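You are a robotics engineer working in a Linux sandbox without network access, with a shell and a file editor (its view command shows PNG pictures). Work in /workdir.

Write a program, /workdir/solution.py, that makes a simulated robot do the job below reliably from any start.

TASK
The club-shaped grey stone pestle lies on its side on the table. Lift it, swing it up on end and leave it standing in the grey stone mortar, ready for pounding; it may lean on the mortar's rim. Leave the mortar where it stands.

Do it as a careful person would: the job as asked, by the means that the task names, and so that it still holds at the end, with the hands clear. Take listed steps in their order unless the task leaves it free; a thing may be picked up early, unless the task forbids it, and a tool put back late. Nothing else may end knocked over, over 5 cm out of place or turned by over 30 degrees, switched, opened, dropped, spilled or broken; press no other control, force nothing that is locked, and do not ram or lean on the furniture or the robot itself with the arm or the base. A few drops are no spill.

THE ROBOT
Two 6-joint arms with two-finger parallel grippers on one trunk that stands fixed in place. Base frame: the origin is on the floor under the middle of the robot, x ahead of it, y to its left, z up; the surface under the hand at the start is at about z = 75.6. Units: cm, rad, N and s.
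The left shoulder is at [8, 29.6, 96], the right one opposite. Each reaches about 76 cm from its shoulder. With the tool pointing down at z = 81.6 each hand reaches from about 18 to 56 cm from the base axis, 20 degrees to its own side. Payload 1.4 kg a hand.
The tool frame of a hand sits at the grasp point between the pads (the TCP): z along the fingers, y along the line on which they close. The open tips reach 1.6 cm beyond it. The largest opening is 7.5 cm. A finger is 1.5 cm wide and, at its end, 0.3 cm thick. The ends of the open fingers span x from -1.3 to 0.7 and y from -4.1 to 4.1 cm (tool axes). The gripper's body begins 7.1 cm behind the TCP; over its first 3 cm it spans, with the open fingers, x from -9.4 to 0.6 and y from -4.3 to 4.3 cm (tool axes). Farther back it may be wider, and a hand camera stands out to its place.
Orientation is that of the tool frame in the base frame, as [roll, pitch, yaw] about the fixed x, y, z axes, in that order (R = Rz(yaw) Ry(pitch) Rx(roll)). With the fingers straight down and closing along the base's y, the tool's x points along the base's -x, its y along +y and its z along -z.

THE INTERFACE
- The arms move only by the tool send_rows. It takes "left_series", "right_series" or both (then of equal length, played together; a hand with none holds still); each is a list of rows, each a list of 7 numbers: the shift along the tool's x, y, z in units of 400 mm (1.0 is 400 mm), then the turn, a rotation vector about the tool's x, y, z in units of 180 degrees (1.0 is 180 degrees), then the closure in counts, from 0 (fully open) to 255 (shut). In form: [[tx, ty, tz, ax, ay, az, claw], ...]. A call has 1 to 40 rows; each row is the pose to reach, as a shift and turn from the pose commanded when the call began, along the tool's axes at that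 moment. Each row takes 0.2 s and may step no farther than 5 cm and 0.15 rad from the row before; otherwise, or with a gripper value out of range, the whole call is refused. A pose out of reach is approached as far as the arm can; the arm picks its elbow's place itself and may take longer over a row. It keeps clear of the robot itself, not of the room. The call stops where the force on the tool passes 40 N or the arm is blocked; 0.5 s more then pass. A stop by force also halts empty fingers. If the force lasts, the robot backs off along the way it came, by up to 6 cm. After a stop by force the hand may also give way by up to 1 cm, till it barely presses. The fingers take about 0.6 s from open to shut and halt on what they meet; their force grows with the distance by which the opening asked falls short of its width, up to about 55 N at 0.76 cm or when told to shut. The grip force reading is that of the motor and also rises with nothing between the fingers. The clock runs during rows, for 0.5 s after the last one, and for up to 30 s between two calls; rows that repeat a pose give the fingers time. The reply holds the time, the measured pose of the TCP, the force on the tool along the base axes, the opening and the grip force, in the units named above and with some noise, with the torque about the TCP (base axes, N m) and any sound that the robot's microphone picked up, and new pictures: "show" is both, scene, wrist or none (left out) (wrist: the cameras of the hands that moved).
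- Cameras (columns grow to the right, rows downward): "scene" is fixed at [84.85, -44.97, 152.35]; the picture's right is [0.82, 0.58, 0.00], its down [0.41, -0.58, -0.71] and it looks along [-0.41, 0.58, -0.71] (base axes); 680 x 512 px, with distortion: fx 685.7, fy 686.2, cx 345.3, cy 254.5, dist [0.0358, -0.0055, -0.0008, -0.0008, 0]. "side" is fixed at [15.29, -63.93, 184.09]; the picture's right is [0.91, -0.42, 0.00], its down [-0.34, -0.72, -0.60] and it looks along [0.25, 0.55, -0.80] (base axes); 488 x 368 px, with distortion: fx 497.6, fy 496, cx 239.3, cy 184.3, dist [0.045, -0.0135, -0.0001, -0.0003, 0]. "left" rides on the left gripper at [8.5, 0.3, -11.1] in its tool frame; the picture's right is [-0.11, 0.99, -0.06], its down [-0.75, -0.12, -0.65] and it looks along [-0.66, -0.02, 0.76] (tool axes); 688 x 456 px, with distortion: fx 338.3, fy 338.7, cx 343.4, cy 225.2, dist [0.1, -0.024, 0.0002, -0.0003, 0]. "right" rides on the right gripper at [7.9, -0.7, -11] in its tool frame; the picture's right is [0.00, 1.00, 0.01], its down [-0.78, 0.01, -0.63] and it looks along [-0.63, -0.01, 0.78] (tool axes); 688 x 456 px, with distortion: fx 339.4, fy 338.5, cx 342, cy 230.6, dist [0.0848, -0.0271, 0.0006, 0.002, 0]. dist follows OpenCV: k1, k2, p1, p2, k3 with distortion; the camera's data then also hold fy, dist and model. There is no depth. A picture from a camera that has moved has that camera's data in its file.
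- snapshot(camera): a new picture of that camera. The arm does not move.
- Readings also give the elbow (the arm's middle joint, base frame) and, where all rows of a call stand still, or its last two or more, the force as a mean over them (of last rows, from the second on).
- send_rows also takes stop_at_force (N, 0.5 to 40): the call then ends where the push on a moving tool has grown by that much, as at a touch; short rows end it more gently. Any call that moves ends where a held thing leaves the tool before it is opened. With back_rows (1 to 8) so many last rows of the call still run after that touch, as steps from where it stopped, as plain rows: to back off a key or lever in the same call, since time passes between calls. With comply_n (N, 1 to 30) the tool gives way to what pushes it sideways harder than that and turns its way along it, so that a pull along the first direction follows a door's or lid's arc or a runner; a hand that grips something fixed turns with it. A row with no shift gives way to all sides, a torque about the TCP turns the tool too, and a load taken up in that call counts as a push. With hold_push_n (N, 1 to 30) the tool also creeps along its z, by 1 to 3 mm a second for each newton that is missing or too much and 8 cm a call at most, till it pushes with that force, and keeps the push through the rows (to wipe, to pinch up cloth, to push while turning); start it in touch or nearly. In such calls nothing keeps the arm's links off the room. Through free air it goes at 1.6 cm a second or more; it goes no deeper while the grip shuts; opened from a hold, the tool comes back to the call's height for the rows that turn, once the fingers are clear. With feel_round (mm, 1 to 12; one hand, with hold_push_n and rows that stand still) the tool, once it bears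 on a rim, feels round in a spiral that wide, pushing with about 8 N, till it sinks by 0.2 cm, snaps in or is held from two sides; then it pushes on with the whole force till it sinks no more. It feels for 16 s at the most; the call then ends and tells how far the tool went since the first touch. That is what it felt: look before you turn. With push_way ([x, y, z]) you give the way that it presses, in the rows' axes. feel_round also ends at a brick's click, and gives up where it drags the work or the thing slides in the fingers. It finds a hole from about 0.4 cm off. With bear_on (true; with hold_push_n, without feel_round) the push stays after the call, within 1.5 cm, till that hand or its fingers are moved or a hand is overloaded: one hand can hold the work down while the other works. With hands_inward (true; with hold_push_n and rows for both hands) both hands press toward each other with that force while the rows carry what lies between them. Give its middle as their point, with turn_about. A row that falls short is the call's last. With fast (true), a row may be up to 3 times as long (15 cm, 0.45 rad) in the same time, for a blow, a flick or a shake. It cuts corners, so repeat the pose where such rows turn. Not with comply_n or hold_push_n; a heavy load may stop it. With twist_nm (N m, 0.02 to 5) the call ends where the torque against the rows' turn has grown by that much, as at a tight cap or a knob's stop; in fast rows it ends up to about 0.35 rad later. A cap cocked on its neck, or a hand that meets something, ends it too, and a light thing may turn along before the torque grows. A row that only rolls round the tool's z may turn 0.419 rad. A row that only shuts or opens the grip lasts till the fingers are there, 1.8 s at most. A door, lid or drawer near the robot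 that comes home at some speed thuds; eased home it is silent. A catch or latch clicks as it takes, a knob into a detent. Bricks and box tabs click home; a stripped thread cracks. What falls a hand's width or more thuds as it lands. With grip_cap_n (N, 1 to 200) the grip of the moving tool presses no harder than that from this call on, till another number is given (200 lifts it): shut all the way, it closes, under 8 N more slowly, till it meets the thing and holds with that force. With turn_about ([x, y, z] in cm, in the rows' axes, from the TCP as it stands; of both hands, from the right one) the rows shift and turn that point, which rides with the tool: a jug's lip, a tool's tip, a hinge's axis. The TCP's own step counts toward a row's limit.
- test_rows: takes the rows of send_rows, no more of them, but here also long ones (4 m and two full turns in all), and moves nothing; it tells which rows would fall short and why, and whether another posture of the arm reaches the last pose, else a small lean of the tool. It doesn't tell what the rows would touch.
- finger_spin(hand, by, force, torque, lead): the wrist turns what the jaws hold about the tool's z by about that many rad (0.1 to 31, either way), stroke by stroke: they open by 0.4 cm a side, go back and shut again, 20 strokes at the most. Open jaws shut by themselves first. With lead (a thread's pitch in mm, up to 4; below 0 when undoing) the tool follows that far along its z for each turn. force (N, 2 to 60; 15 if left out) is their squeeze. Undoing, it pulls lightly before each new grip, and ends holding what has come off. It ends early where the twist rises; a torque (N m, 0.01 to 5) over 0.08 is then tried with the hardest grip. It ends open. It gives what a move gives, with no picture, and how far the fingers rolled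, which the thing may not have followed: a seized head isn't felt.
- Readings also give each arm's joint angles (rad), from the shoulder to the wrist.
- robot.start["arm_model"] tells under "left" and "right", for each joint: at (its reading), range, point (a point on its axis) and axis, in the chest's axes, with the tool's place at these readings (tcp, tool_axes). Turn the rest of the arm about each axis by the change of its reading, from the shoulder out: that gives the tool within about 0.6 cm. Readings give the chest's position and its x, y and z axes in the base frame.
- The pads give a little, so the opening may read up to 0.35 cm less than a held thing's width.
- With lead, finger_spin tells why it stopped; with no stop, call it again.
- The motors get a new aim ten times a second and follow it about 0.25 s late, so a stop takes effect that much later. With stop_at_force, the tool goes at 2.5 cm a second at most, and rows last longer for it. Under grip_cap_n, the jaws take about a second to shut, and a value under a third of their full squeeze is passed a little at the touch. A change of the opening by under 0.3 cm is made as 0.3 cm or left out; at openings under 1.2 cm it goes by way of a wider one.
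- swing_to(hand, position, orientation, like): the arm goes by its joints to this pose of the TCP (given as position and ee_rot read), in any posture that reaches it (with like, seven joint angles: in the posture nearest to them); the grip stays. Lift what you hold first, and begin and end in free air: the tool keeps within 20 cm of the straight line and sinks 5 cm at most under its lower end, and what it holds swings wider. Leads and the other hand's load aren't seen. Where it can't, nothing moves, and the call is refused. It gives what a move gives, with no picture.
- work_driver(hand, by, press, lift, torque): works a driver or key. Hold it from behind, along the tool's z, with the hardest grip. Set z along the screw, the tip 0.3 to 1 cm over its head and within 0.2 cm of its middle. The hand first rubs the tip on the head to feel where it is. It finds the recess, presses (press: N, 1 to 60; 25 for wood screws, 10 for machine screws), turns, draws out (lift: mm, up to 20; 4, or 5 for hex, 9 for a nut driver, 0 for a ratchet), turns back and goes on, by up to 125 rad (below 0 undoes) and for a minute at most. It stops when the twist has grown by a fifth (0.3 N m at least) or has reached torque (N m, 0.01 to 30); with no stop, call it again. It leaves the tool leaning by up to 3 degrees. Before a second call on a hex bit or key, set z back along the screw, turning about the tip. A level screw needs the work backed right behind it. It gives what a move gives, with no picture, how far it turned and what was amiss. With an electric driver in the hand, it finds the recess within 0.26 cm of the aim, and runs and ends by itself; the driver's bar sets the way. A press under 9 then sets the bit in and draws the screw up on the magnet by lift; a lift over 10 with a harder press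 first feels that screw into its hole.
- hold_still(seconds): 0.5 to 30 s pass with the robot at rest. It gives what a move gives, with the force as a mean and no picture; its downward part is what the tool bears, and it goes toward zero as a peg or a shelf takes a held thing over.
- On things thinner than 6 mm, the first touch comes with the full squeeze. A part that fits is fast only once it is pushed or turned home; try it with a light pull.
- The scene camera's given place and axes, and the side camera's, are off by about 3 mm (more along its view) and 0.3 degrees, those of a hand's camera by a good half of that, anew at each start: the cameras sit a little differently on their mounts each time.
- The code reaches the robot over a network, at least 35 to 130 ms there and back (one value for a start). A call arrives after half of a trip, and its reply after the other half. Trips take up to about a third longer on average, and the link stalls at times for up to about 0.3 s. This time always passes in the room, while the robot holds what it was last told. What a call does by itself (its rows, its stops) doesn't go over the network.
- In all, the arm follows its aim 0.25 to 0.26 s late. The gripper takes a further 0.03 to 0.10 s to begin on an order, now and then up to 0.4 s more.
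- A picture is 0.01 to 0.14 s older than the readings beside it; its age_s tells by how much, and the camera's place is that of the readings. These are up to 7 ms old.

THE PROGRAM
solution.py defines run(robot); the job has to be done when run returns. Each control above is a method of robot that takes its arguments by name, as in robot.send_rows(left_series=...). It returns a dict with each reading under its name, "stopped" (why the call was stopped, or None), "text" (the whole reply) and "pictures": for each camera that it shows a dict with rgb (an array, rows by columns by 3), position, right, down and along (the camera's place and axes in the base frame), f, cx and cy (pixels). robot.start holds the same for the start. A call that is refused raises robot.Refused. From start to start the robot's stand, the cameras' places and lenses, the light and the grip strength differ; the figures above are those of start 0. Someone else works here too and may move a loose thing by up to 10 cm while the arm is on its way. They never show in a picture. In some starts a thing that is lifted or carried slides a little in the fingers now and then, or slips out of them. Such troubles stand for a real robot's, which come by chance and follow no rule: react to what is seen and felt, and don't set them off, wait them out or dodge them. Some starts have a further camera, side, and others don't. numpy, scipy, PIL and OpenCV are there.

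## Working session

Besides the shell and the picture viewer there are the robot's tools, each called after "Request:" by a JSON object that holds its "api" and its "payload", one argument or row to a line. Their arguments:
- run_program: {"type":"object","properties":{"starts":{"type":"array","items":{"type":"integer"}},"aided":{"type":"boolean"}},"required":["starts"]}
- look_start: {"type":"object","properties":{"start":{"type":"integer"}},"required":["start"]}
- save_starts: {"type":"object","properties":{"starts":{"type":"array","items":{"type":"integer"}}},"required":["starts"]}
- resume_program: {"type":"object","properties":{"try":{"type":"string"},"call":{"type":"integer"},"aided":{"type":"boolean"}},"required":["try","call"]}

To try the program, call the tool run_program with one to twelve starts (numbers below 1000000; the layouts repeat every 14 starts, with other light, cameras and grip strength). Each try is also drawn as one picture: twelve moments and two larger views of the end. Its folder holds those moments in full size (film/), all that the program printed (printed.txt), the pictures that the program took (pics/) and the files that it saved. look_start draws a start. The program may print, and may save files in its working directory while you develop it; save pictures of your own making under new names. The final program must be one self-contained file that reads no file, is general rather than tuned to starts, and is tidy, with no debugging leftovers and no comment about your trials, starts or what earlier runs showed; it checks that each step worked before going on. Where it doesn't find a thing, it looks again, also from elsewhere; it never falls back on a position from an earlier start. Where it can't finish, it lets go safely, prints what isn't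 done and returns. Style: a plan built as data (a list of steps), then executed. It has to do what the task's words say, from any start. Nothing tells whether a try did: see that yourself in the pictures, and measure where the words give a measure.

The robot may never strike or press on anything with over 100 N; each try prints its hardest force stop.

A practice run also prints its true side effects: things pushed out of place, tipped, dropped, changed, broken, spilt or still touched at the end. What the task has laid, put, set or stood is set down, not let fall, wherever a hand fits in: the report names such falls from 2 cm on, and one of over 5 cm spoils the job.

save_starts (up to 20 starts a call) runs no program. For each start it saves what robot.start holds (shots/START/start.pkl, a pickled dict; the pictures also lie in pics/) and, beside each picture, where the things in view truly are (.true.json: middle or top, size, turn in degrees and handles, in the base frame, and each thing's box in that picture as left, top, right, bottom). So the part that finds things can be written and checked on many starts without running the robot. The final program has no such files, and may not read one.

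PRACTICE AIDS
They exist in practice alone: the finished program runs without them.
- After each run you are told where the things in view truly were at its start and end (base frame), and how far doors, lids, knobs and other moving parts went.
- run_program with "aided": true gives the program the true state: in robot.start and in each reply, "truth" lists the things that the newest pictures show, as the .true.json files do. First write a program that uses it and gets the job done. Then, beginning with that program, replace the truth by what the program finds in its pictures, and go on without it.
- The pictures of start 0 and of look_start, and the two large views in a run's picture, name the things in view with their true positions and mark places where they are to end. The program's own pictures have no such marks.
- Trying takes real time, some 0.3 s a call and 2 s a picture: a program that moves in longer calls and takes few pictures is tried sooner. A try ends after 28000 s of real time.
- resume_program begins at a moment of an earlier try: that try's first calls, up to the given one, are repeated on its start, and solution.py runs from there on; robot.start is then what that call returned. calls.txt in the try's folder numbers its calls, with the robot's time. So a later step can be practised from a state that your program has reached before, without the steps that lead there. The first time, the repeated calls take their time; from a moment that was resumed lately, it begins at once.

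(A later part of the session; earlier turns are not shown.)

```bash
cd /workdir/dev && cat mk.sh && cat p0_head.py && cat p1_shapes.py
```

```text
cd /workdir/dev; cat p[0-9]_*.py > sol.py; cat sol.py wrap.py > ../solution.py; echo "_NOSIDE = ${1:-False}" >> ../solution.py
"""Stand the pestle in the mortar, head down and leaning lightly on the rim.

The pestle is held by its handle, with the fingers slanting toward its head, so that the hand stays
above the mortar once the pestle is on end. Where that grip is out of reach, the pestle is first laid
down nearer. Each plan is a list of steps; after a step that fails, the robot looks again and plans anew.

Lengths are in cm and angles in rad. The pose of a thing is a vector of seven numbers: a point on its
axis (the pestle's middle, the mortar's foot), the axis (head to handle, foot to rim) and its relative
size. The pose of a tool is a 4 x 4 matrix. Most functions also take stacks of poses.
"""
from collections import namedtuple

import cv2
import numpy as np
from scipy.spatial.transform import Rotation

UP = np.array([0.0, 0.0, 1.0])
HANDS = ("left", "right")
FIXED_CAMERAS = ("scene", "side")
NOMINAL_TABLE = 76.0
WORK_AREA = ((18.0, 90.0), (-55.0, 55.0))

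# The pestle: places along its axis from the middle, the radius there, and the depth of its rounded ends.
PESTLE_ALONG = np.array([-5.9, -4.25, -2.25, 0.0, 2.25, 4.25, 6.35])
PESTLE_RADIUS = np.array([1.98, 1.95, 1.76, 1.55, 1.35, 1.4, 1.47])
PESTLE_ENDS = np.array([1.85, 1.43])
HEAD, BALANCE, HANDLE = -5.9, -1.2, 3.0

# The mortar: rim and foot are rings (radius, height, half thickness); the outer wall is radius by height.
RIM = np.array([6.3, 8.45, 0.65])
FOOT = np.array([4.55, 0.5, 0.7])
WALL_HEIGHT = np.array([4.0, 5.0, 6.2, 7.5])
WALL_RADIUS = np.array([6.05, 6.45, 6.77, 6.96])
MORTAR_FLOOR = 2.35
# Its visible edges: the ring, angles from its nearest point, and the outer (1) or inner (-1) edge.
ARCS_FROM_ABOVE = ((RIM, np.linspace(1.25, 2 * np.pi - 1.25, 25), 1),
                   (RIM, np.linspace(0, 2 * np.pi, 40, endpoint=False), -1),
                   (FOOT, np.linspace(-1.2, 1.2, 12), 1))
ARCS_FROM_BELOW = ((RIM, np.linspace(-1.15, 1.15, 20), -1),)

SHUT = 255
FULL_OPENING = 7.5
GRASP_OPENING = 6.0
EMPTY_OPENING = 1.5             # fingers that shut farther hold no pestle
HANDLE_SLANT = np.radians(-25)  # of the fingers, from square to the pestle; below 0 is toward its head
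LEAN = np.radians(18)           # of the pestle as it is put into the mortar
ENTRY_GAP = 2.6                 # between pestle and rim as it is lowered
SEAT_GAP = 0.9                  # the same before it is eased against the rim
MOST_LEAN = np.radians(40)      # of a pestle that counts as standing
CARRY_HEIGHT = 3.0
HOVER_HEIGHT = 4.5
LEVEL_HAND_ERROR = 3.5          # how much lower than it reads a loaded, level hand may be

# Qualities of a match between a shape and the pictures: beyond doubt, good enough to act on, worth a closer look.
SURE, FAIR, FAINT = 0.55, 0.42, 0.3
ROUNDS = 8


# ---------------------------------------------------------------- geometry

def dot(a, b):
    return np.einsum("...i,...i->...", a, b)


def length(vector):
    return np.sqrt(dot(vector, vector))


def unit(vector):
    return vector / np.maximum(length(vector), 1e-9)[..., None]


def across(vector, axis):
    """The part of a vector that is square to a unit axis."""
    return vector - dot(vector, axis)[..., None] * axis


def heading(angle):
    return np.stack([np.cos(angle), np.sin(angle), np.zeros_like(angle)], -1)


def angle_between(a, b):
    return np.arccos(np.clip(dot(unit(a), unit(b)), -1.0, 1.0))


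def grid(*values):
    """All combinations of the values, as one flat array for each argument."""
    return [column.ravel() for column in np.meshgrid(*values, indexing="ij")]


def box(xs, ys, zs):
    return np.stack(grid(xs, ys, zs), -1).astype(float)


def thing_pose(point, axis, size):
    point, axis = np.broadcast_arrays(point, axis)
    return np.concatenate([point, axis, np.full(point.shape[:-1] + (1,), size)], -1)


def parts(thing):
    """Point, axis and size of a thing, shaped to combine with a list of points."""
    return thing[..., None, :3], unit(thing[..., None, 3:6]), thing[..., None, 6:]


def tool_pose(position, axes):
    pose = np.zeros(np.broadcast_shapes(np.shape(position)[:-1], axes.shape[:-2]) + (4, 4))
    pose[..., :3, :3], pose[..., :3, 3], pose[..., 3, 3] = axes, position, 1.0
    return pose


def shifted(pose, shift):
    return tool_pose(pose[..., :3, 3] + shift, pose[..., :3, :3])


def transformed(pose, points):
    return points @ np.swapaxes(pose[..., :3, :3], -1, -2) + pose[..., None, :3, 3]


def carried(pose, thing):
    """The pose of a thing that is given in the axes of a tool."""
    return thing_pose(transformed(pose, thing[None, :3])[..., 0, :], pose[..., :3, :3] @ thing[3:6], thing[6])


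def turn_between(start, end):
    """The rotation vector from one tool pose to another, in the axes of the first."""
    return Rotation.from_matrix(start[:3, :3].T @ end[:3, :3]).as_rotvec()


def distance_between(start, end):
    """How far apart two tool poses are; a tenth of a rad counts as 1 cm."""
    return max(length(end[:3, 3] - start[:3, 3]), 10 * length(turn_between(start, end)))


def blend(start, end, shares):
    """Tool poses on the straight way from start to end."""
    turns = Rotation.from_rotvec(np.outer(shares, turn_between(start, end))).as_matrix()
    return tool_pose(start[:3, 3] + np.outer(shares, end[:3, 3] - start[:3, 3]), start[:3, :3] @ turns)


# ---------------------------------------------------------------- the two things

def pestle_outline(pestle, eye):
    """Points on the pestle's outline as seen from eye, and the surface normals there."""
    middle, axis, size = parts(pestle)
    shaft, arc = np.linspace(PESTLE_ALONG[0], PESTLE_ALONG[-1], 14), np.linspace(0, np.pi, 9)[1:-1]
    along = np.r_[shaft, shaft, np.repeat(shaft[[0, -1]], len(arc))][:, None]
    around = np.r_[np.repeat([0, np.pi], len(shaft)), -arc, arc][:, None]
    radius = np.interp(along, PESTLE_ALONG, PESTLE_RADIUS) * size
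    centre = middle + along * size * axis
    sight = unit(centre - eye)
    side = unit(np.cross(axis, sight))
    ahead = np.cross(sight, side)
    end_on = dot(sight, axis)[..., None] ** 2
    depth = np.sqrt((np.where(along < 0, *PESTLE_ENDS) * size) ** 2 * (1 - end_on) + radius ** 2 * end_on)
    points = centre + radius * np.cos(around) * side + depth * np.sin(around) * ahead
    return points, unit(depth * np.cos(around) * side + radius * np.sin(around) * ahead)


def mortar_outline(mortar, eye, arcs=ARCS_FROM_ABOVE):
    """Points on the edges of the mortar's wall and of arcs of its rings as seen from eye, and the normals there."""
    foot, axis, size = parts(mortar)
    near = unit(across(eye - foot, axis))
    side = np.cross(axis, near)
    points, normals = [], []
    for (radius, height, thickness), angles, outward in arcs:
        radial = np.cos(angles)[:, None] * near + np.sin(angles)[:, None] * side
        centre = foot + size * (radius * radial + height * axis)
        normals.append(outward * unit(np.cross(centre - eye, np.cross(axis, radial))))
        points.append(centre + size * thickness * normals[-1])
    height, radius = size * WALL_HEIGHT[:, None], size * WALL_RADIUS[:, None]
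    flare = np.gradient(WALL_RADIUS, WALL_HEIGHT)[:, None]
    eye_height, eye_distance = dot(eye - foot, axis)[..., None], dot(eye - foot, near)[..., None]
    cosine = np.clip((radius + flare * (eye_height - height)) / (eye_distance + 1e-6), -0.95, 0.95)
    for way in (-1, 1):
        radial = cosine * near + way * np.sqrt(1 - cosine ** 2) * side
        points.append(foot + radius * radial + height * axis)
        normals.append(unit(radial - flare * axis))
    return np.concatenate(points, -2), np.concatenate(normals, -2)


def hidden_by_mortar(mortar, points, eye):
    points, eye = (points - mortar[:3]) / mortar[6], (eye - mortar[:3]) / mortar[6]
    inside = length(points[..., :2]) < RIM[0]
    hidden = np.zeros(inside.shape, bool)
    for height, radius in zip(WALL_HEIGHT + RIM[2], WALL_RADIUS):
        share = (height - points[..., 2]) / np.maximum(eye[2] - points[..., 2], 1e-3)
        passing = length(points[..., :2] + share[..., None] * (eye - points)[..., :2])
        hidden |= (share > 0) & np.where(inside, passing > RIM[0] - RIM[2], passing < radius)
    return hidden


def lying_pestle(x, y, yaw, table, size):
    """The pose of a pestle that rests on both of its ends."""
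    head, handle = PESTLE_RADIUS[[0, -1]]
    middle = np.stack([x, y, np.full(np.shape(x), table + size * (head + handle) / 2)], -1)
    return thing_pose(middle, unit(heading(yaw) + UP * (handle - head) / np.ptp(PESTLE_ALONG)), size)


def leaning_pestle(mortar, toward, lean, gap, size):
    """The pose of a pestle with its head on the mortar's floor and its shaft a gap away from the rim."""
    up = mortar[3:6]
    toward = unit(across(toward, up))
    head_height = MORTAR_FLOOR * mortar[6] + PESTLE_ENDS[0] * size
    from_rim = RIM[2] * mortar[6] + np.interp(-1.0, PESTLE_ALONG, PESTLE_RADIUS) * size + gap
    head_out = RIM[0] * mortar[6] - (RIM[1] * mortar[6] - head_height) * np.tan(lean) - from_rim / np.cos(lean)
    axis = np.cos(lean) * up + np.sin(lean) * toward
    return thing_pose(mortar[:3] + head_height * up + head_out * toward - HEAD * size * axis, axis, size)


def pestle_points(pestle, along=PESTLE_ALONG):
    middle, axis, size = parts(pestle)
    return middle + np.reshape(along, (-1, 1)) * size * axis


def distance_from_mortar(mortar, points):
    """How far points are outside the mortar, taken as solid."""
    offset = points - mortar[:3]
    beside = length(offset[..., :2]) - mortar[6] * np.interp(offset[..., 2], WALL_HEIGHT, WALL_RADIUS)
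    above = offset[..., 2] - mortar[6] * (RIM[1] + RIM[2])
    return np.where(np.minimum(beside, above) > 0, np.hypot(beside, above), np.maximum(beside, above))


def pestle_room(mortar, pestle):
    return (distance_from_mortar(mortar, pestle_points(pestle)) - PESTLE_RADIUS).min(-1)


def lean_of(pestle):
    return angle_between(pestle[3:6], UP)


def head_of(pestle):
    return pestle_points(pestle, HEAD)[..., 0, :]


def in_mortar(mortar, pestle):
    return length(head_of(pestle)[:2] - mortar[:2]) < RIM[0] - RIM[2]


def rim_gap(mortar, pestle):
    """The least distance between the pestle and the mortar's rim."""
    along = np.linspace(PESTLE_ALONG[0], PESTLE_ALONG[-1], 50)
    offset, up = pestle_points(pestle, along) - mortar[:3], mortar[3:6]
    radius, height, thickness = RIM * mortar[6]
    distance = np.hypot(length(across(offset, up)) - radius, dot(offset, up) - height)
    return (distance - thickness - pestle[6] * np.interp(along, PESTLE_ALONG, PESTLE_RADIUS)).min()


def grip_at(along, slant, size, depth=0.0):
    """The pestle's pose in tool axes when it is held at a place along it, with the fingers at a slant
    and its axis a depth beyond the grasp point."""
    axis = np.stack([-np.cos(slant), np.zeros_like(slant), np.sin(slant)], -1)
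    outward = np.cross([0.0, 1.0, 0.0], axis)
    return thing_pose(np.expand_dims(depth, -1) * outward - np.expand_dims(along, -1) * size * axis, axis, size)


def grip_measures(grip):
    """The place along the pestle, the slant and the depth of a grip."""
    return -dot(grip[:3], grip[3:6]) / grip[6], np.arctan2(grip[5], -grip[3]), np.cross(grip[3:6], grip[:3])[1]


def tool_for(grip, pestle, facing=-UP):
    """The tool pose that has the pestle in this grip, with the fingers pointing as nearly as they can along facing."""
    def frame(axis, other):
        second = unit(across(np.broadcast_to(other, axis.shape), axis))
        return np.stack([axis, second, np.cross(axis, second)], -1)

    axes = frame(unit(pestle[..., 3:6]), facing) @ frame(grip[3:6], UP).T
    return tool_pose(pestle[..., :3] - axes @ grip[:3], axes)
```

```bash
cd /workdir/dev && cat p2_vision.py
```

```text
# ---------------------------------------------------------------- seeing

def blurred(image, sigma):
    return cv2.GaussianBlur(image, (0, 0), sigma)


def sample(image, pixels):
    """Values of an image at an array of pixel places; zero outside it."""
    flat = np.clip(pixels, -9, 9999).astype(np.float32).reshape(-1, pixels.shape[-2], 2)
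    return cv2.remap(image, flat, None, cv2.INTER_LINEAR).reshape(pixels.shape[:-1] + image.shape[2:])


def sharp_edges(colour, grain):
    """Edge contrast and direction (as a doubled angle), without the soft edges of shadows and reflections."""
    dx, dy = (cv2.Sobel(colour, -1, *order, scale=grain / 8) for order in ((1, 0), (0, 1)))
    contrast = np.sqrt(dot(dx, dx) + dot(dy, dy))
    doubled = np.arctan2(2 * dot(dx, dy), dot(dx, dx) - dot(dy, dy))
    pixels = np.dstack(np.indices(contrast.shape)[::-1])
    step = 2 * grain * heading(doubled / 2)[..., :2]
    peak = np.maximum(contrast - (sample(contrast, pixels + step) + sample(contrast, pixels - step)) / 2, 0)
    return peak, heading(doubled)[..., :2]


class View:
    """A picture with its camera, its edges, and the part of it that the robot doesn't cover."""

    def __init__(self, picture, robot_hulls, grain=1.0):
        self.eye = np.array(picture["position"], float)
        self.axes = np.array([picture[name] for name in ("right", "down", "along")], float)
        self.focal = np.array([picture["f"], picture.get("fy", picture["f"])])
        self.centre = np.array([picture["cx"], picture["cy"]])
        self.distortion = picture.get("dist", np.zeros(5))
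        red, green, blue = np.moveaxis(np.log(blurred(np.float32(picture["rgb"]), 0.75 * grain) + 25), -1, 0)
        self.colour = np.dstack([(red + green + blue) / 3, 2 * (red - blue), 2 * green - red - blue])
        self.free = np.ones(red.shape, np.float32)
        for hull in robot_hulls:
            hull = hull[(hull - self.eye) @ self.axes[2] > 1.0]
            if len(hull) > 2:
                cv2.fillConvexPoly(self.free, cv2.convexHull(np.int32(self.project(hull))), 0)
        self.free = cv2.erode(self.free, np.ones((5, 5)))
        contrast, direction = sharp_edges(self.colour, grain)
        self.bold_lines = length(blurred(contrast[..., None] * direction, 3.0)) > 0.018
        strength = contrast / (0.5 * contrast + blurred(contrast, 4 * grain) + 0.005)
        self.edges = (strength * self.free)[..., None] * direction
        self.grain, self.spread_edges, self.stone = grain, {}, None

    def project(self, points):
        local = (points - self.eye) @ self.axes.T
        x, y = (local[..., i] / np.maximum(local[..., 2], 0.1) for i in (0, 1))
        k1, k2, p1, p2, k3 = self.distortion
        r2 = np.minimum(x * x + y * y, 2.0)
        gain = 1 + r2 * (k1 + r2 * (k2 + r2 * k3)) + 2 * np.clip(p1 * y + p2 * x, -0.01, 0.01)
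        return np.stack([x * gain + p2 * r2, y * gain + p1 * r2], -1) * self.focal + self.centre

    def at(self, image, points):
        return sample(image, self.project(points))

    def learn_stone(self, mortar):
        """Rate each pixel by how like the mortar's rim it is in this camera's colours."""
        rim = mortar[:3] + mortar[6] * (RIM[0] * heading(np.linspace(0, 2 * np.pi, 40)) + RIM[1] * UP)
        rim = rim[self.at(self.free, rim) > 0.99]
        if len(rim) > 8:
            difference = (self.colour - np.median(self.at(self.colour, rim), 0) + [0.15, 0, 0]) / [0.4, 0.22, 0.07]
            self.stone = np.float32(np.exp(-0.5 * dot(difference, difference)))

    def edge_support(self, points, normals, spread):
        """How well each outline point lies on an edge of its direction, give or take spread grains."""
        if spread not in self.spread_edges:
            ridges = blurred(self.edges, spread * self.grain) - blurred(self.edges, (2 * spread + 6) * self.grain)
            self.spread_edges[spread] = ridges * np.float32(np.hypot(1, spread / 2)) * self.free[..., None]
        pixels = self.project(points)
        nx, ny = np.moveaxis(unit(self.project(points + 0.1 * normals) - pixels), -1, 0)
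        edge = sample(self.spread_edges[spread], pixels)
        return edge[..., 0] * (nx * nx - ny * ny) + edge[..., 1] * 2 * nx * ny

    def colour_support(self, points, normals):
        """How much more like stone the picture is just inside each outline point than just outside."""
        if self.stone is None:
            return 0.0
        inner, outer = self.project(points - 0.7 * normals), self.project(points + 0.7 * normals)
        shown = sample(self.free, inner)
        return (sample(self.stone, inner) - sample(self.stone, outer) * sample(self.free, outer) - 0.2) * shown


class Match:
    """Compares poses of one shape with a set of views. A mortar, if given, may hide part of the shape."""

    def __init__(self, outline, views, mortar=None):
        self.outline, self.views, self.mortar = outline, views, mortar

    def shown(self, points, view):
        return True if self.mortar is None else ~hidden_by_mortar(self.mortar, points, view.eye)

    def score(self, poses, spread=1.0):
        total = np.zeros(poses.shape[:-1])
        for view in self.views:
            points, normals = self.outline(poses, view.eye)
            support = view.edge_support(points, normals, spread) + 0.6 * view.colour_support(points, normals)
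            total += (support * self.shown(points, view)).mean(-1)
        return total

    def share_seen(self, pose):
        """The share of the outline that can be seen, summed over the views."""
        outlines = [(view, self.outline(pose, view.eye)[0]) for view in self.views]
        return sum((view.at(view.free, points) * self.shown(points, view)).mean() for view, points in outlines)

    def quality(self, pose, spread=1.0):
        """The mean support of the outline where it can be seen; low if little of it can."""
        return self.score(pose, spread) / max(self.share_seen(pose), 0.4)

    def refine(self, guess, freedom, spreads=(3.0, 2.0, 1.0), count=300):
        """The best pose near a guess. Each row of freedom is one likely deviation from it."""
        random = np.random.default_rng(0)
        mean, scatter = np.zeros(len(freedom)), np.eye(len(freedom))
        for spread in np.repeat(spreads, 5):
            tried = random.multivariate_normal(mean, scatter, count)
            value = self.score(guess + tried @ freedom, spread) - 0.004 * dot(tried, tried)
            best = tried[np.argsort(-value)[:count // 7]]
            scatter = 0.25 * scatter + 0.75 * (best - mean).T @ (best - mean) / len(best)
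            mean = best.mean(0)
        pose = guess + mean @ freedom
        return thing_pose(pose[:3], unit(pose[3:6]), pose[6])

    def search(self, poses, freedom, keep, apart=3.0):
        """The best few distinct poses out of many, refined, the best first."""
        value = np.concatenate([self.score(poses[i:i + 1000], 3.0) for i in range(0, len(poses), 1000)])
        found = []
        while len(found) < keep and np.isfinite(value).any():
            best = poses[np.argmax(value)]
            found.append(self.refine(best, freedom, (2.0, 1.0), 140))
            value[(length(poses[:, :3] - best[:3]) < apart) & (dot(poses[:, 3:6], best[3:6]) > 0.9)] = -np.inf
        return sorted(found, key=self.score, reverse=True)


def freedom(shift=0.0, rise=0.0, turn=0.0, tip=0.0, size=0.0):
    """Likely deviations of a thing's pose; shift and turn are level, rise and tip are vertical."""
    spread = np.array([shift, shift, rise, turn, turn, tip, size])
    return np.diag(spread)[spread > 0]


def tilting_freedom(height):
    """Likely deviations of an upright thing that shifts, and tilts about a point at this height on its axis."""
    return np.r_[freedom(0.5, 0.3), 0.06 * thing_pose(-height * np.eye(3)[:2], np.eye(3)[:2], 0.0)]


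def find_mortar(views, table, table_doubt):
    """The mortar's pose, or None. Each camera's small mounting error is taken out, with the mortar as its mark."""
    match = Match(mortar_outline, views)
    x, y, z = grid(*(np.arange(*span, 1.0) for span in WORK_AREA), table + table_doubt * np.array([-1, 0, 1]))
    rough = match.search(thing_pose(np.stack([x, y, z], -1), UP, 1.0), freedom(0.7, table_doubt, size=0.04), 3)[0]
    weights, pull, sightings = np.diag([1e-6, 1e-6, table_doubt ** -2]), UP * table / table_doubt ** 2, []
    for view in views:
        alone = Match(mortar_outline, [view])
        seen = alone.refine(rough, freedom(0.7, size=0.03))
        if alone.score(seen) > 0.25:
            square_to_sight = across(np.eye(3), unit(seen[:3] - view.eye)) / 0.4 ** 2
            weights, pull = weights + square_to_sight, pull + square_to_sight @ seen[:3]
            sightings.append((view, seen, alone.quality(seen)))
    if not any(quality > FAIR for _, _, quality in sightings):
        return None
    foot, sizes = np.linalg.solve(weights, pull), []
    for view, seen, _ in sightings:
        sizes.append(seen[6] * length(foot - view.eye) / length(seen[:3] - view.eye))
        view.eye = view.eye + across(foot - seen[:3], unit(seen[:3] - view.eye))
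    return thing_pose(foot, UP, np.mean(sizes))


def find_mortar_near(view, expected, pestle):
    """The mortar under the pestle's head, as a hand's camera below its rim sees it, and the quality of the match."""
    match = Match(lambda mortar, eye: mortar_outline(mortar, eye, ARCS_FROM_BELOW), [view])
    shifts = np.arange(-2.1, 2.2, 0.3)
    foot = np.r_[expected[:2], head_of(pestle)[2] - PESTLE_ENDS[0] - MORTAR_FLOOR]
    poses = thing_pose(foot + box(shifts, shifts, shifts), expected[3:6], expected[6])
    found = match.search(poses, tilting_freedom(RIM[1] * expected[6]), 12, 0.8)
    pose = max(found, key=lambda pose: match.score(pose) - 0.01 * length(pose[:3] - foot) ** 2)
    return pose, match.quality(pose)


def find_lying_pestles(views, mortar):
    """Poses in which the pestle may lie on the table, each with the quality of its match."""
    for view in views:
        view.learn_stone(mortar)
    match = Match(pestle_outline, views, mortar)
    x, y, yaw = grid(*(np.arange(*span, 1.25) for span in WORK_AREA), np.arange(24) * np.pi / 12)
    poses = lying_pestle(x, y, yaw, mortar[2], 1.0)
    poses = poses[length(poses[:, :2] - mortar[:2]) > FOOT[0] + 1.5]
    found = []
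    for pose in match.search(poses, freedom(0.7, 0.1, 0.12, size=0.03), 10):
        reverse = lying_pestle(*pose[:2], np.arctan2(-pose[4], -pose[3]), mortar[2], 1.0)
        pose = max(pose, match.refine(reverse, freedom(0.4, 0.1, 0.04, size=0.03), (2.0, 1.0), 140), key=match.score)
        # A table's edge or a skirting board goes on matching beyond the ends, a pestle doesn't.
        beyond = match.score(thing_pose(pose[:3] + np.outer([-14, 14], pose[3:6]), pose[3:6], pose[6]), 3.0)
        found.append(((match.score(pose) - max(beyond.max(), 0.0)) / len(views), pose))
    return found


def find_pestle_near(view, expected, mortar):
    """The lying pestle in a hand's close view, either way round, and the quality of the match."""
    match = Match(pestle_outline, [view], mortar)
    shifts, turns = np.arange(-3.5, 3.6, 0.5), np.arange(-0.3, 0.31, 0.1)
    x, y, rise, turn = grid(shifts, shifts, [-1.0, 0.0, 1.0], np.r_[turns, turns + np.pi])
    axes = heading(np.arctan2(expected[4], expected[3]) + turn) + UP * expected[5]
    poses = thing_pose(expected[:3] + np.stack([x, y, rise], -1), axes, expected[6])
    pose = match.search(poses, freedom(0.5, 0.6, 0.06, 0.05, 0.015), 4)[0]
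    return pose, match.quality(pose)


def find_held_pestle(view, tool, held):
    """The pestle's pose in the axes of the tool that holds it, and the quality of the match.

    The camera tells well how far the pestle has slid along its axis, but not its slant or its depth
    between the fingers. Those are changed only where that makes a clearly better match.
    """
    match = Match(pestle_outline, [view])
    along, slant, depth = grip_measures(held)

    def best_of(slides, pivots, sinks, looseness):
        grips = grip_at(along + slides, slant + pivots, held[6], depth + sinks)
        poses = np.array([carried(tool, grip) for grip in grips])
        guess = poses[np.argmax(match.score(poses, 3.0) - 0.01 * abs(slides) - 0.05 * abs(pivots) - 0.03 * abs(sinks))]
        axis, closing = guess[3:6], tool[:3, 1]
        pivot = thing_pose(np.cross(closing, guess[:3] - tool[:3, 3]), np.cross(closing, axis), 0.0)
        return match.refine(guess, np.array([
            thing_pose(0.4 * axis, 0.0, 0.0), thing_pose(0.2 * closing, 0.0, 0.0), thing_pose(0.0, 0.03 * closing, 0.0),
            thing_pose(0.3 * looseness * np.cross(axis, closing), 0.0, 0.0), 0.1 * looseness * pivot]))

    slides = np.arange(-3.0, 3.1, 0.5)
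    slid = best_of(*grid(slides, 0.0, 0.0), 0.0)
    turned = best_of(*grid(slides, np.radians(np.arange(-40, 41, 5)), [-0.8, 0.0, 0.8]), 1.0)
    print("   ", np.array(grip_measures(carried(np.linalg.inv(tool), slid))), np.array(grip_measures(carried(np.linalg.inv(tool), turned))), np.array([match.quality(slid), match.quality(turned), match.quality(slid, 2.0), match.quality(turned, 2.0)]))  #D
    pose = turned if match.quality(turned, 2.0) > max(FAIR, 1.3 * match.quality(slid, 2.0)) else slid
    return carried(np.linalg.inv(tool), pose), match.quality(pose, 2.0)


def find_standing_pestle(views, mortar):
    """The pestle as it rests in the mortar on its head, and the quality of the match."""
    for view in views:
        view.learn_stone(mortar)
    match = Match(pestle_outline, views, mortar)
    toward, lean = grid(np.radians(np.arange(0, 360, 8)), np.radians(np.arange(14, 58, 4)))
    poses = leaning_pestle(mortar, heading(toward), lean[:, None], 0.0, 1.0)
    pose = match.search(poses, freedom(0.25, 0.15, 0.04, 0.04, 0.02), 4)[0]
    return pose, match.quality(pose)


class BareTable:
    """How far each place on the table is from other things and from the table's edge."""

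    CELL = 0.25

    def __init__(self, views, mortar, pestle):
        xs, ys = (np.arange(*span, self.CELL) for span in WORK_AREA)
        places = box(xs, ys, [mortar[2]]).reshape(len(xs), len(ys), 3)
        offset = places - pestle[:3]
        at_pestle = length(offset - np.clip(dot(offset, pestle[3:6]), -6, 6)[..., None] * pestle[3:6]) < 6.5
        taken = np.zeros(at_pestle.shape, bool)
        for view in views:
            edges = view.bold_lines * cv2.erode(view.free, np.ones((17, 17)))
            at_mortar = cv2.dilate(np.uint8(hidden_by_mortar(mortar, places, view.eye)
                                            | (length(places - mortar[:3]) < RIM[0])), np.ones((15, 15)))
            taken |= (view.at(edges, places) > 0.5) & (at_mortar == 0) & ~at_pestle
        self.distance = self.CELL * cv2.distanceTransform(np.uint8(~taken), cv2.DIST_L2, 5)

    def room(self, points):
        return sample(self.distance, (points[..., :2] - np.array(WORK_AREA)[:, 0])[..., ::-1] / self.CELL)
```

```bash
cd /workdir/dev && cat p3_arm.py wrap.py sum.sh t_plan.py
```

```text
# ---------------------------------------------------------------- the arms

def hand_hulls(opening):
    """Corner points of the two fingers and the gripper's body, in tool axes."""
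    finger = np.r_[box([-1.2, 0.7], [0, 0.3], [1.6]), box([-3.0, 0.9], [0, 2.7], [-5.5])] + [0, opening / 2, 0]
    return [finger, finger * [1, -1, 1], box([-9.4, 0.6], [-5.0, 5.0], [-6.0, -10.0])]


class Kinematics:
    """Joint angles of one arm for tool poses, with the measures taken from the robot's arm model."""

    JOINTS = [0, 1, 3, 4, 5, 6]

    def __init__(self, model, chest):
        points, axes = np.array(model["point"]) + chest, np.array(model["axis"])
        pose = tool_pose(np.array(model["tcp"]) + chest, np.array(model["tool_axes"]).T)
        wrist = points[6] + axes[6] * dot(points[5] - points[6], axes[6])
        self.base = np.r_[points[0, :2], points[1, 2]]
        self.wrist = (wrist - pose[:3, 3]) @ pose[:3, :3]
        self.links = length(np.diff([self.base, points[1], points[3], points[4], wrist], axis=0))
        angles = self.solve(pose)[0]
        hinge = np.cross(UP, heading(angles[0]))
        own_axes = [UP, hinge, hinge, hinge, np.cross(wrist - points[4], hinge), pose[:3, 2]]
        signs = np.sign(dot(axes[self.JOINTS], np.array(own_axes)))
        travel = np.array(model["range"])[self.JOINTS].T - np.array(model["at"])[self.JOINTS]
        self.limits = np.sort(angles + signs * travel, axis=0)

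    def solve(self, pose):
        """The six angles, the reach that is left, and the places of shoulder, elbow, forearm's end and wrist."""
        offset, upper, fore, last = self.links
        wrist = pose[..., :3, 3] + pose[..., :3, :3] @ self.wrist
        yaw = np.arctan2(wrist[..., 1] - self.base[1], wrist[..., 0] - self.base[0])
        out, x, z = heading(yaw), pose[..., :3, 0], pose[..., :3, 2]
        hinge = np.cross(UP, out)
        link = unit(across(z, hinge))
        shoulder, end = self.base + offset * out, wrist - last * link
        span = length(end - shoulder)
        dip, pitch = (np.arctan2(-v[..., 2], dot(v, out)) for v in (end - shoulder, link))
        first = dip - np.arccos(np.clip((upper ** 2 + span ** 2 - fore ** 2) / (2 * upper * span), -1, 1))
        second = dip + np.arccos(np.clip((fore ** 2 + span ** 2 - upper ** 2) / (2 * fore * span), -1, 1))
        unrolled = np.cross(hinge, link)
        roll = np.arctan2(dot(x, np.cross(z, unrolled)), dot(x, unrolled))
        sideways = np.arcsin(np.clip(dot(z, hinge), -1, 1))
        elbow = shoulder + upper * (np.cos(first)[..., None] * out - np.sin(first)[..., None] * UP)
        angles = np.stack([yaw, first, second - first, pitch - second, sideways, roll], -1)
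        return angles, upper + fore - span, np.stack([shoulder, elbow, end, wrist], -2)

    def within_reach(self, poses, margin=0.3):
        """The poses, drawn in toward the shoulder where the arm would have to be longer."""
        _, reach, joints = self.solve(poses)
        return shifted(poses, np.minimum(reach - margin, 0)[..., None] * unit(joints[..., 2, :] - joints[..., 0, :]))

    def spare(self, pose):
        """How far a pose is within reach, in cm; a tenth of a rad before a joint's stop counts as 1 cm."""
        angles, reach, _ = self.solve(pose)
        return np.minimum(reach, 10 * np.minimum(angles - self.limits[0], self.limits[1] - angles).min(-1))


class StepFailed(Exception):
    """A step didn't have the effect that the plan counts on."""


class Misjudged(StepFailed):
    """A close look shows that the pestle lies otherwise than the plan has it."""


class Arm:
    """One soft arm. It comes to rest off its aim, so each move shifts the aim by what the tool has yet to go."""

    def __init__(self, robot, name):
        self.robot, self.name = robot, name
        self.kinematics = Kinematics(robot.start["arm_model"][name], np.array(robot.start["chest position"]))
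        self.read(robot.start)
        self.aim, self.closure = self.pose, 0
        picture = robot.start["pictures"].get(name) or robot.snapshot(camera=name)["pictures"][name]
        self.camera = (picture["position"] - self.pose[:3, 3]) @ self.pose[:3, :3]

    def read(self, reply):
        axes = Rotation.from_euler("xyz", reply[f"{self.name}_ee_rot"]).as_matrix()
        self.pose = tool_pose(np.array(reply[f"{self.name}_position"]), axes)
        self.opening, self.force = reply[f"{self.name}_gripper_width"], np.array(reply[f"{self.name}_force"])

    def send(self, aims, closures):
        for first in range(0, len(aims), 40):
            rows = [[*(aim[:3, 3] - self.aim[:3, 3]) @ self.aim[:3, :3] / 40, *turn_between(self.aim, aim) / np.pi]
                    for aim in aims[first:first + 40]]
            series = [[*map(float, row), int(closure)] for row, closure in zip(rows, closures[first:])]
            reply = self.robot.send_rows(**{f"{self.name}_series": series})
            self.read(reply)
            self.aim = self.pose if reply["stopped"] else aims[first + len(rows) - 1]
            if reply["stopped"]:
                raise StepFailed(reply["stopped"])

    def move(self, goal, pace=1.0):
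        """One smooth, straight move."""
        lead = self.aim[:3, 3] - self.pose[:3, 3]
        if length(lead) > 8.0:
            self.relax()
            raise StepFailed(f"the {self.name} hand is held back")
        end = tool_pose(goal[:3, 3] + lead, goal[:3, :3] @ self.pose[:3, :3].T @ self.aim[:3, :3])
        rows = max(length(end[:3, 3] - self.aim[:3, 3]) / 2.0, length(turn_between(self.aim, end)) / 0.08) / pace
        time = np.linspace(0, 1, int(rows) + 4)[1:]
        aims = self.kinematics.within_reach(blend(self.aim, end, time * time * (3 - 2 * time)))
        self.send(aims, [self.closure] * len(aims))

    def settle(self, goal, tolerance=0.3, pace=1.0):
        """Move, and correct until the tool is there."""
        for _ in range(6):
            self.move(goal, pace)
            error = distance_between(self.pose, goal)
            if error < tolerance:
                return
        if error > tolerance + 0.8:
            raise StepFailed(f"the {self.name} hand stays {error:.1f} cm off its goal")

    def touch_down(self, goal, beyond, press):
        """Sink in short steps over goal, at most a distance beyond it, until the tool is borne up: it then stays
        a distance press above its aim. A hanging load keeps it below its aim."""
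        stalled = False
        while self.pose[2, 3] - self.aim[2, 3] < press + (0.0 if stalled else 0.7):
            height = self.pose[2, 3]
            if height < goal[2, 3] - beyond:
                raise StepFailed(f"the {self.name} hand met nothing on its way down")
            self.move(tool_pose(np.r_[(self.pose if stalled else goal)[:2, 3], height - 0.4], goal[:3, :3]))
            stalled = height - self.pose[2, 3] < 0.12
        self.relax()

    def relax(self):
        """Bring the aim to where the tool is, so that it neither presses nor springs when the fingers open."""
        rows = 3 + int(distance_between(self.aim, self.pose) / 0.3)
        self.send(blend(self.aim, self.pose, np.linspace(0, 1, rows + 1)[1:]), [self.closure] * rows)

    def set_fingers(self, opening, rows=3):
        closures = np.clip(SHUT * (1 - np.linspace(self.opening - 0.3, opening, rows) / FULL_OPENING), 0, SHUT)
        self.closure = int(closures[-1])
        self.send([self.aim] * (rows + 2), [*closures, self.closure, self.closure])

    def hulls(self, own_camera):
        """Point sets whose convex hulls cover the arm; for its own camera, the hand alone."""
        hulls = [transformed(self.pose, hull) for hull in hand_hulls(self.opening)]
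        if own_camera:
            return hulls
        shoulder, elbow, end, wrist = self.kinematics.solve(self.pose)[2]
        palm, camera = transformed(self.pose, np.array([self.kinematics.wrist + 5.5 * UP, 1.08 * self.camera]))
        motor = wrist + 7 * unit(np.cross(wrist - end, np.cross(UP, shoulder - self.kinematics.base)))
        ball = unit(box(*[[-1, 0, 1]] * 3))
        links = [(shoulder, elbow, 5), (elbow, end, 5), (end, wrist, 4.5), (wrist, motor, 4.5), (wrist, palm, 4.5),
                 (palm, camera, 1.7)]
        return hulls + [np.r_[a + radius * ball, b + radius * ball] for a, b, radius in links]

    def clearance(self, poses, mortar, opening=GRASP_OPENING):
        """The least distance of the hand from the mortar and, but for the fingertips, from the table."""
        fingers = np.concatenate(hand_hulls(opening)[:2])
        body = box([-9.4, -4.4, 0.6], [-5.0, 0.0, 5.0], [-6.5])
        points = transformed(poses, np.r_[fingers, body, [1.08 * self.camera, self.kinematics.wrist]])
        radii = np.r_[np.zeros(len(fingers) + len(body)), 2.4, 8.0]
        above = (points[..., 2] - mortar[2] - radii)[..., len(fingers):]
        return np.minimum(above.min(-1), (distance_from_mortar(mortar, points) - radii).min(-1))



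# ---- development wrapper
import pickle as _pk, sys as _sys, contextlib as _cl, traceback as _tb
np.set_printoptions(precision=2, suppress=True, linewidth=200)
_run = run
class _Rec:
    def __init__(s, r):
        s.r = r; s.start = dict(r.start); s.Refused = r.Refused; s.log = [('start', r.start, {})]; s.truth = {}
        if _NOSIDE: s.start['pictures'] = {k: v for k, v in r.start['pictures'].items() if k != 'side'}
    def __getattr__(s, name):
        f = getattr(s.r, name)
        def call(**kw):
            rep = f(**kw); fr = _sys._getframe(1); names = []; w = arm = None
            while fr:
                names.append(fr.f_code.co_name); w = w or fr.f_locals.get('world')
                if arm is None and isinstance(fr.f_locals.get('self'), Arm): arm = fr.f_locals['self']; aims = fr.f_locals.get('aims')
                if fr.f_code.co_name in ('execute', 'run'): break
                fr = fr.f_back
            tag = '/'.join(n for n in names[-2::-1] if n not in ('send', '<listcomp>', 'view'))
            st = {k: None if getattr(w, k, None) is None else np.copy(getattr(w, k)) for k in ('mortar', 'pestle', 'grip', 'table')}
            s.log.append((tag, rep, st))
            tr = rep.get('truth') or []
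            for o in (tr.get('things', []) if isinstance(tr, dict) else tr): s.truth[o['name']] = o
            if name == 'send_rows' and arm:
                h = arm.name
                print('      .', len(s.log) - 1, tag, rep['time'], h[0], rep[h + '_position'], 'lead', aims[-1][:3, 3] - rep[h + '_position'], 'F', rep[h + '_force'], rep[h + '_gripper_width'], rep['stopped'] or '', rep.get('sound', '') or rep.get('heard', ''))
            elif name == 'snapshot' and 'pestle' in s.truth:
                print('      T', len(s.log) - 1, kw['camera'], [s.truth['pestle'][k] for k in ('centre', 'yaw', 'tilt')], s.truth['stone mortar']['centre'])
            return rep
        return call
def run(robot):
    r = _Rec(robot)
    with open('out.txt', 'w') as f, _cl.redirect_stdout(f):
        try: _run(r)
        except Exception: _tb.print_exc(file=f); print('CRASH', file=_sys.stderr)
    _pk.dump(r.log, open('log.pkl', 'wb'))
for d in /workdir/runs/$1_*; do echo "== $(basename $d)"; awk '/^[a-z]+ (the|it|go|off|that|over)/{step=$0} /^That/{print "   [" step "] " substr($0,18); next} /^(Done|Not done|Traceback|.*Error)/{print} /^rim/{sub(/^rim \[[^\]]*\]/,"rim"); if(R)print}' R=$2 $d/out.txt | uniq | cut -c1-150; grep -E "^      T" $d/out.txt | tail -1; done
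from common import *; from sol import *; import time
np.set_printoptions(precision=2,suppress=True,linewidth=200)
class Fake:
    def __init__(s,st): s.start=st
    def snapshot(s,camera): return s.start
ims=[]
for n in range(14):
    s,t=load(n); w=World(Fake(s)); w.mortar,w.pestle=truth_poses(t); V=w.fixed_views()
    w.bare_table=B=BareTable(V,w.mortar,w.pestle); t0=time.time()
    arm,grip,place,second=choose_fetch(w); a,sl=grip_measures(grip); h=grip_at(HANDLE,HANDLE_SLANT,1.)
    g=tool_for(grip,w.pestle)
    print(n,arm.name,second.name,round(a,1),round(np.degrees(sl)),'spare %.1f clear %.1f'%(arm.kinematics.spare(g),arm.clearance(g,w.mortar)),place[:2],round(np.degrees(np.arctan2(place[4],place[3]))),np.array([standing_strain(w,k,h) for k in w.arms]+[handle_strain(w,second,place),handle_strain(w,second,w.pestle)]),round(time.time()-t0,1))
    xs,ys=(np.arange(*a,.25) for a in WORK_AREA); P=box(xs,ys,[w.mortar[2]]).reshape(len(xs),len(ys),3)
    im=V[0].at(s['scene']['rgb'],P); im[B.distance==0]=(255,0,0)
    draw(im,np.eye(3)[:2],(pestle_points(place)[:,:2]-[18,-55])[:,::-1]*4,(0,255,0),5); ims.append(im[::-1,::-1])
print(arm.kinematics.spare(hand_down(arm.kinematics.base * [1, 1.05, 1] + [16.0, 0.0, -1.0], 0.0)))
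save('a.png',sheet(ims[:12],4,(330,216)))
```

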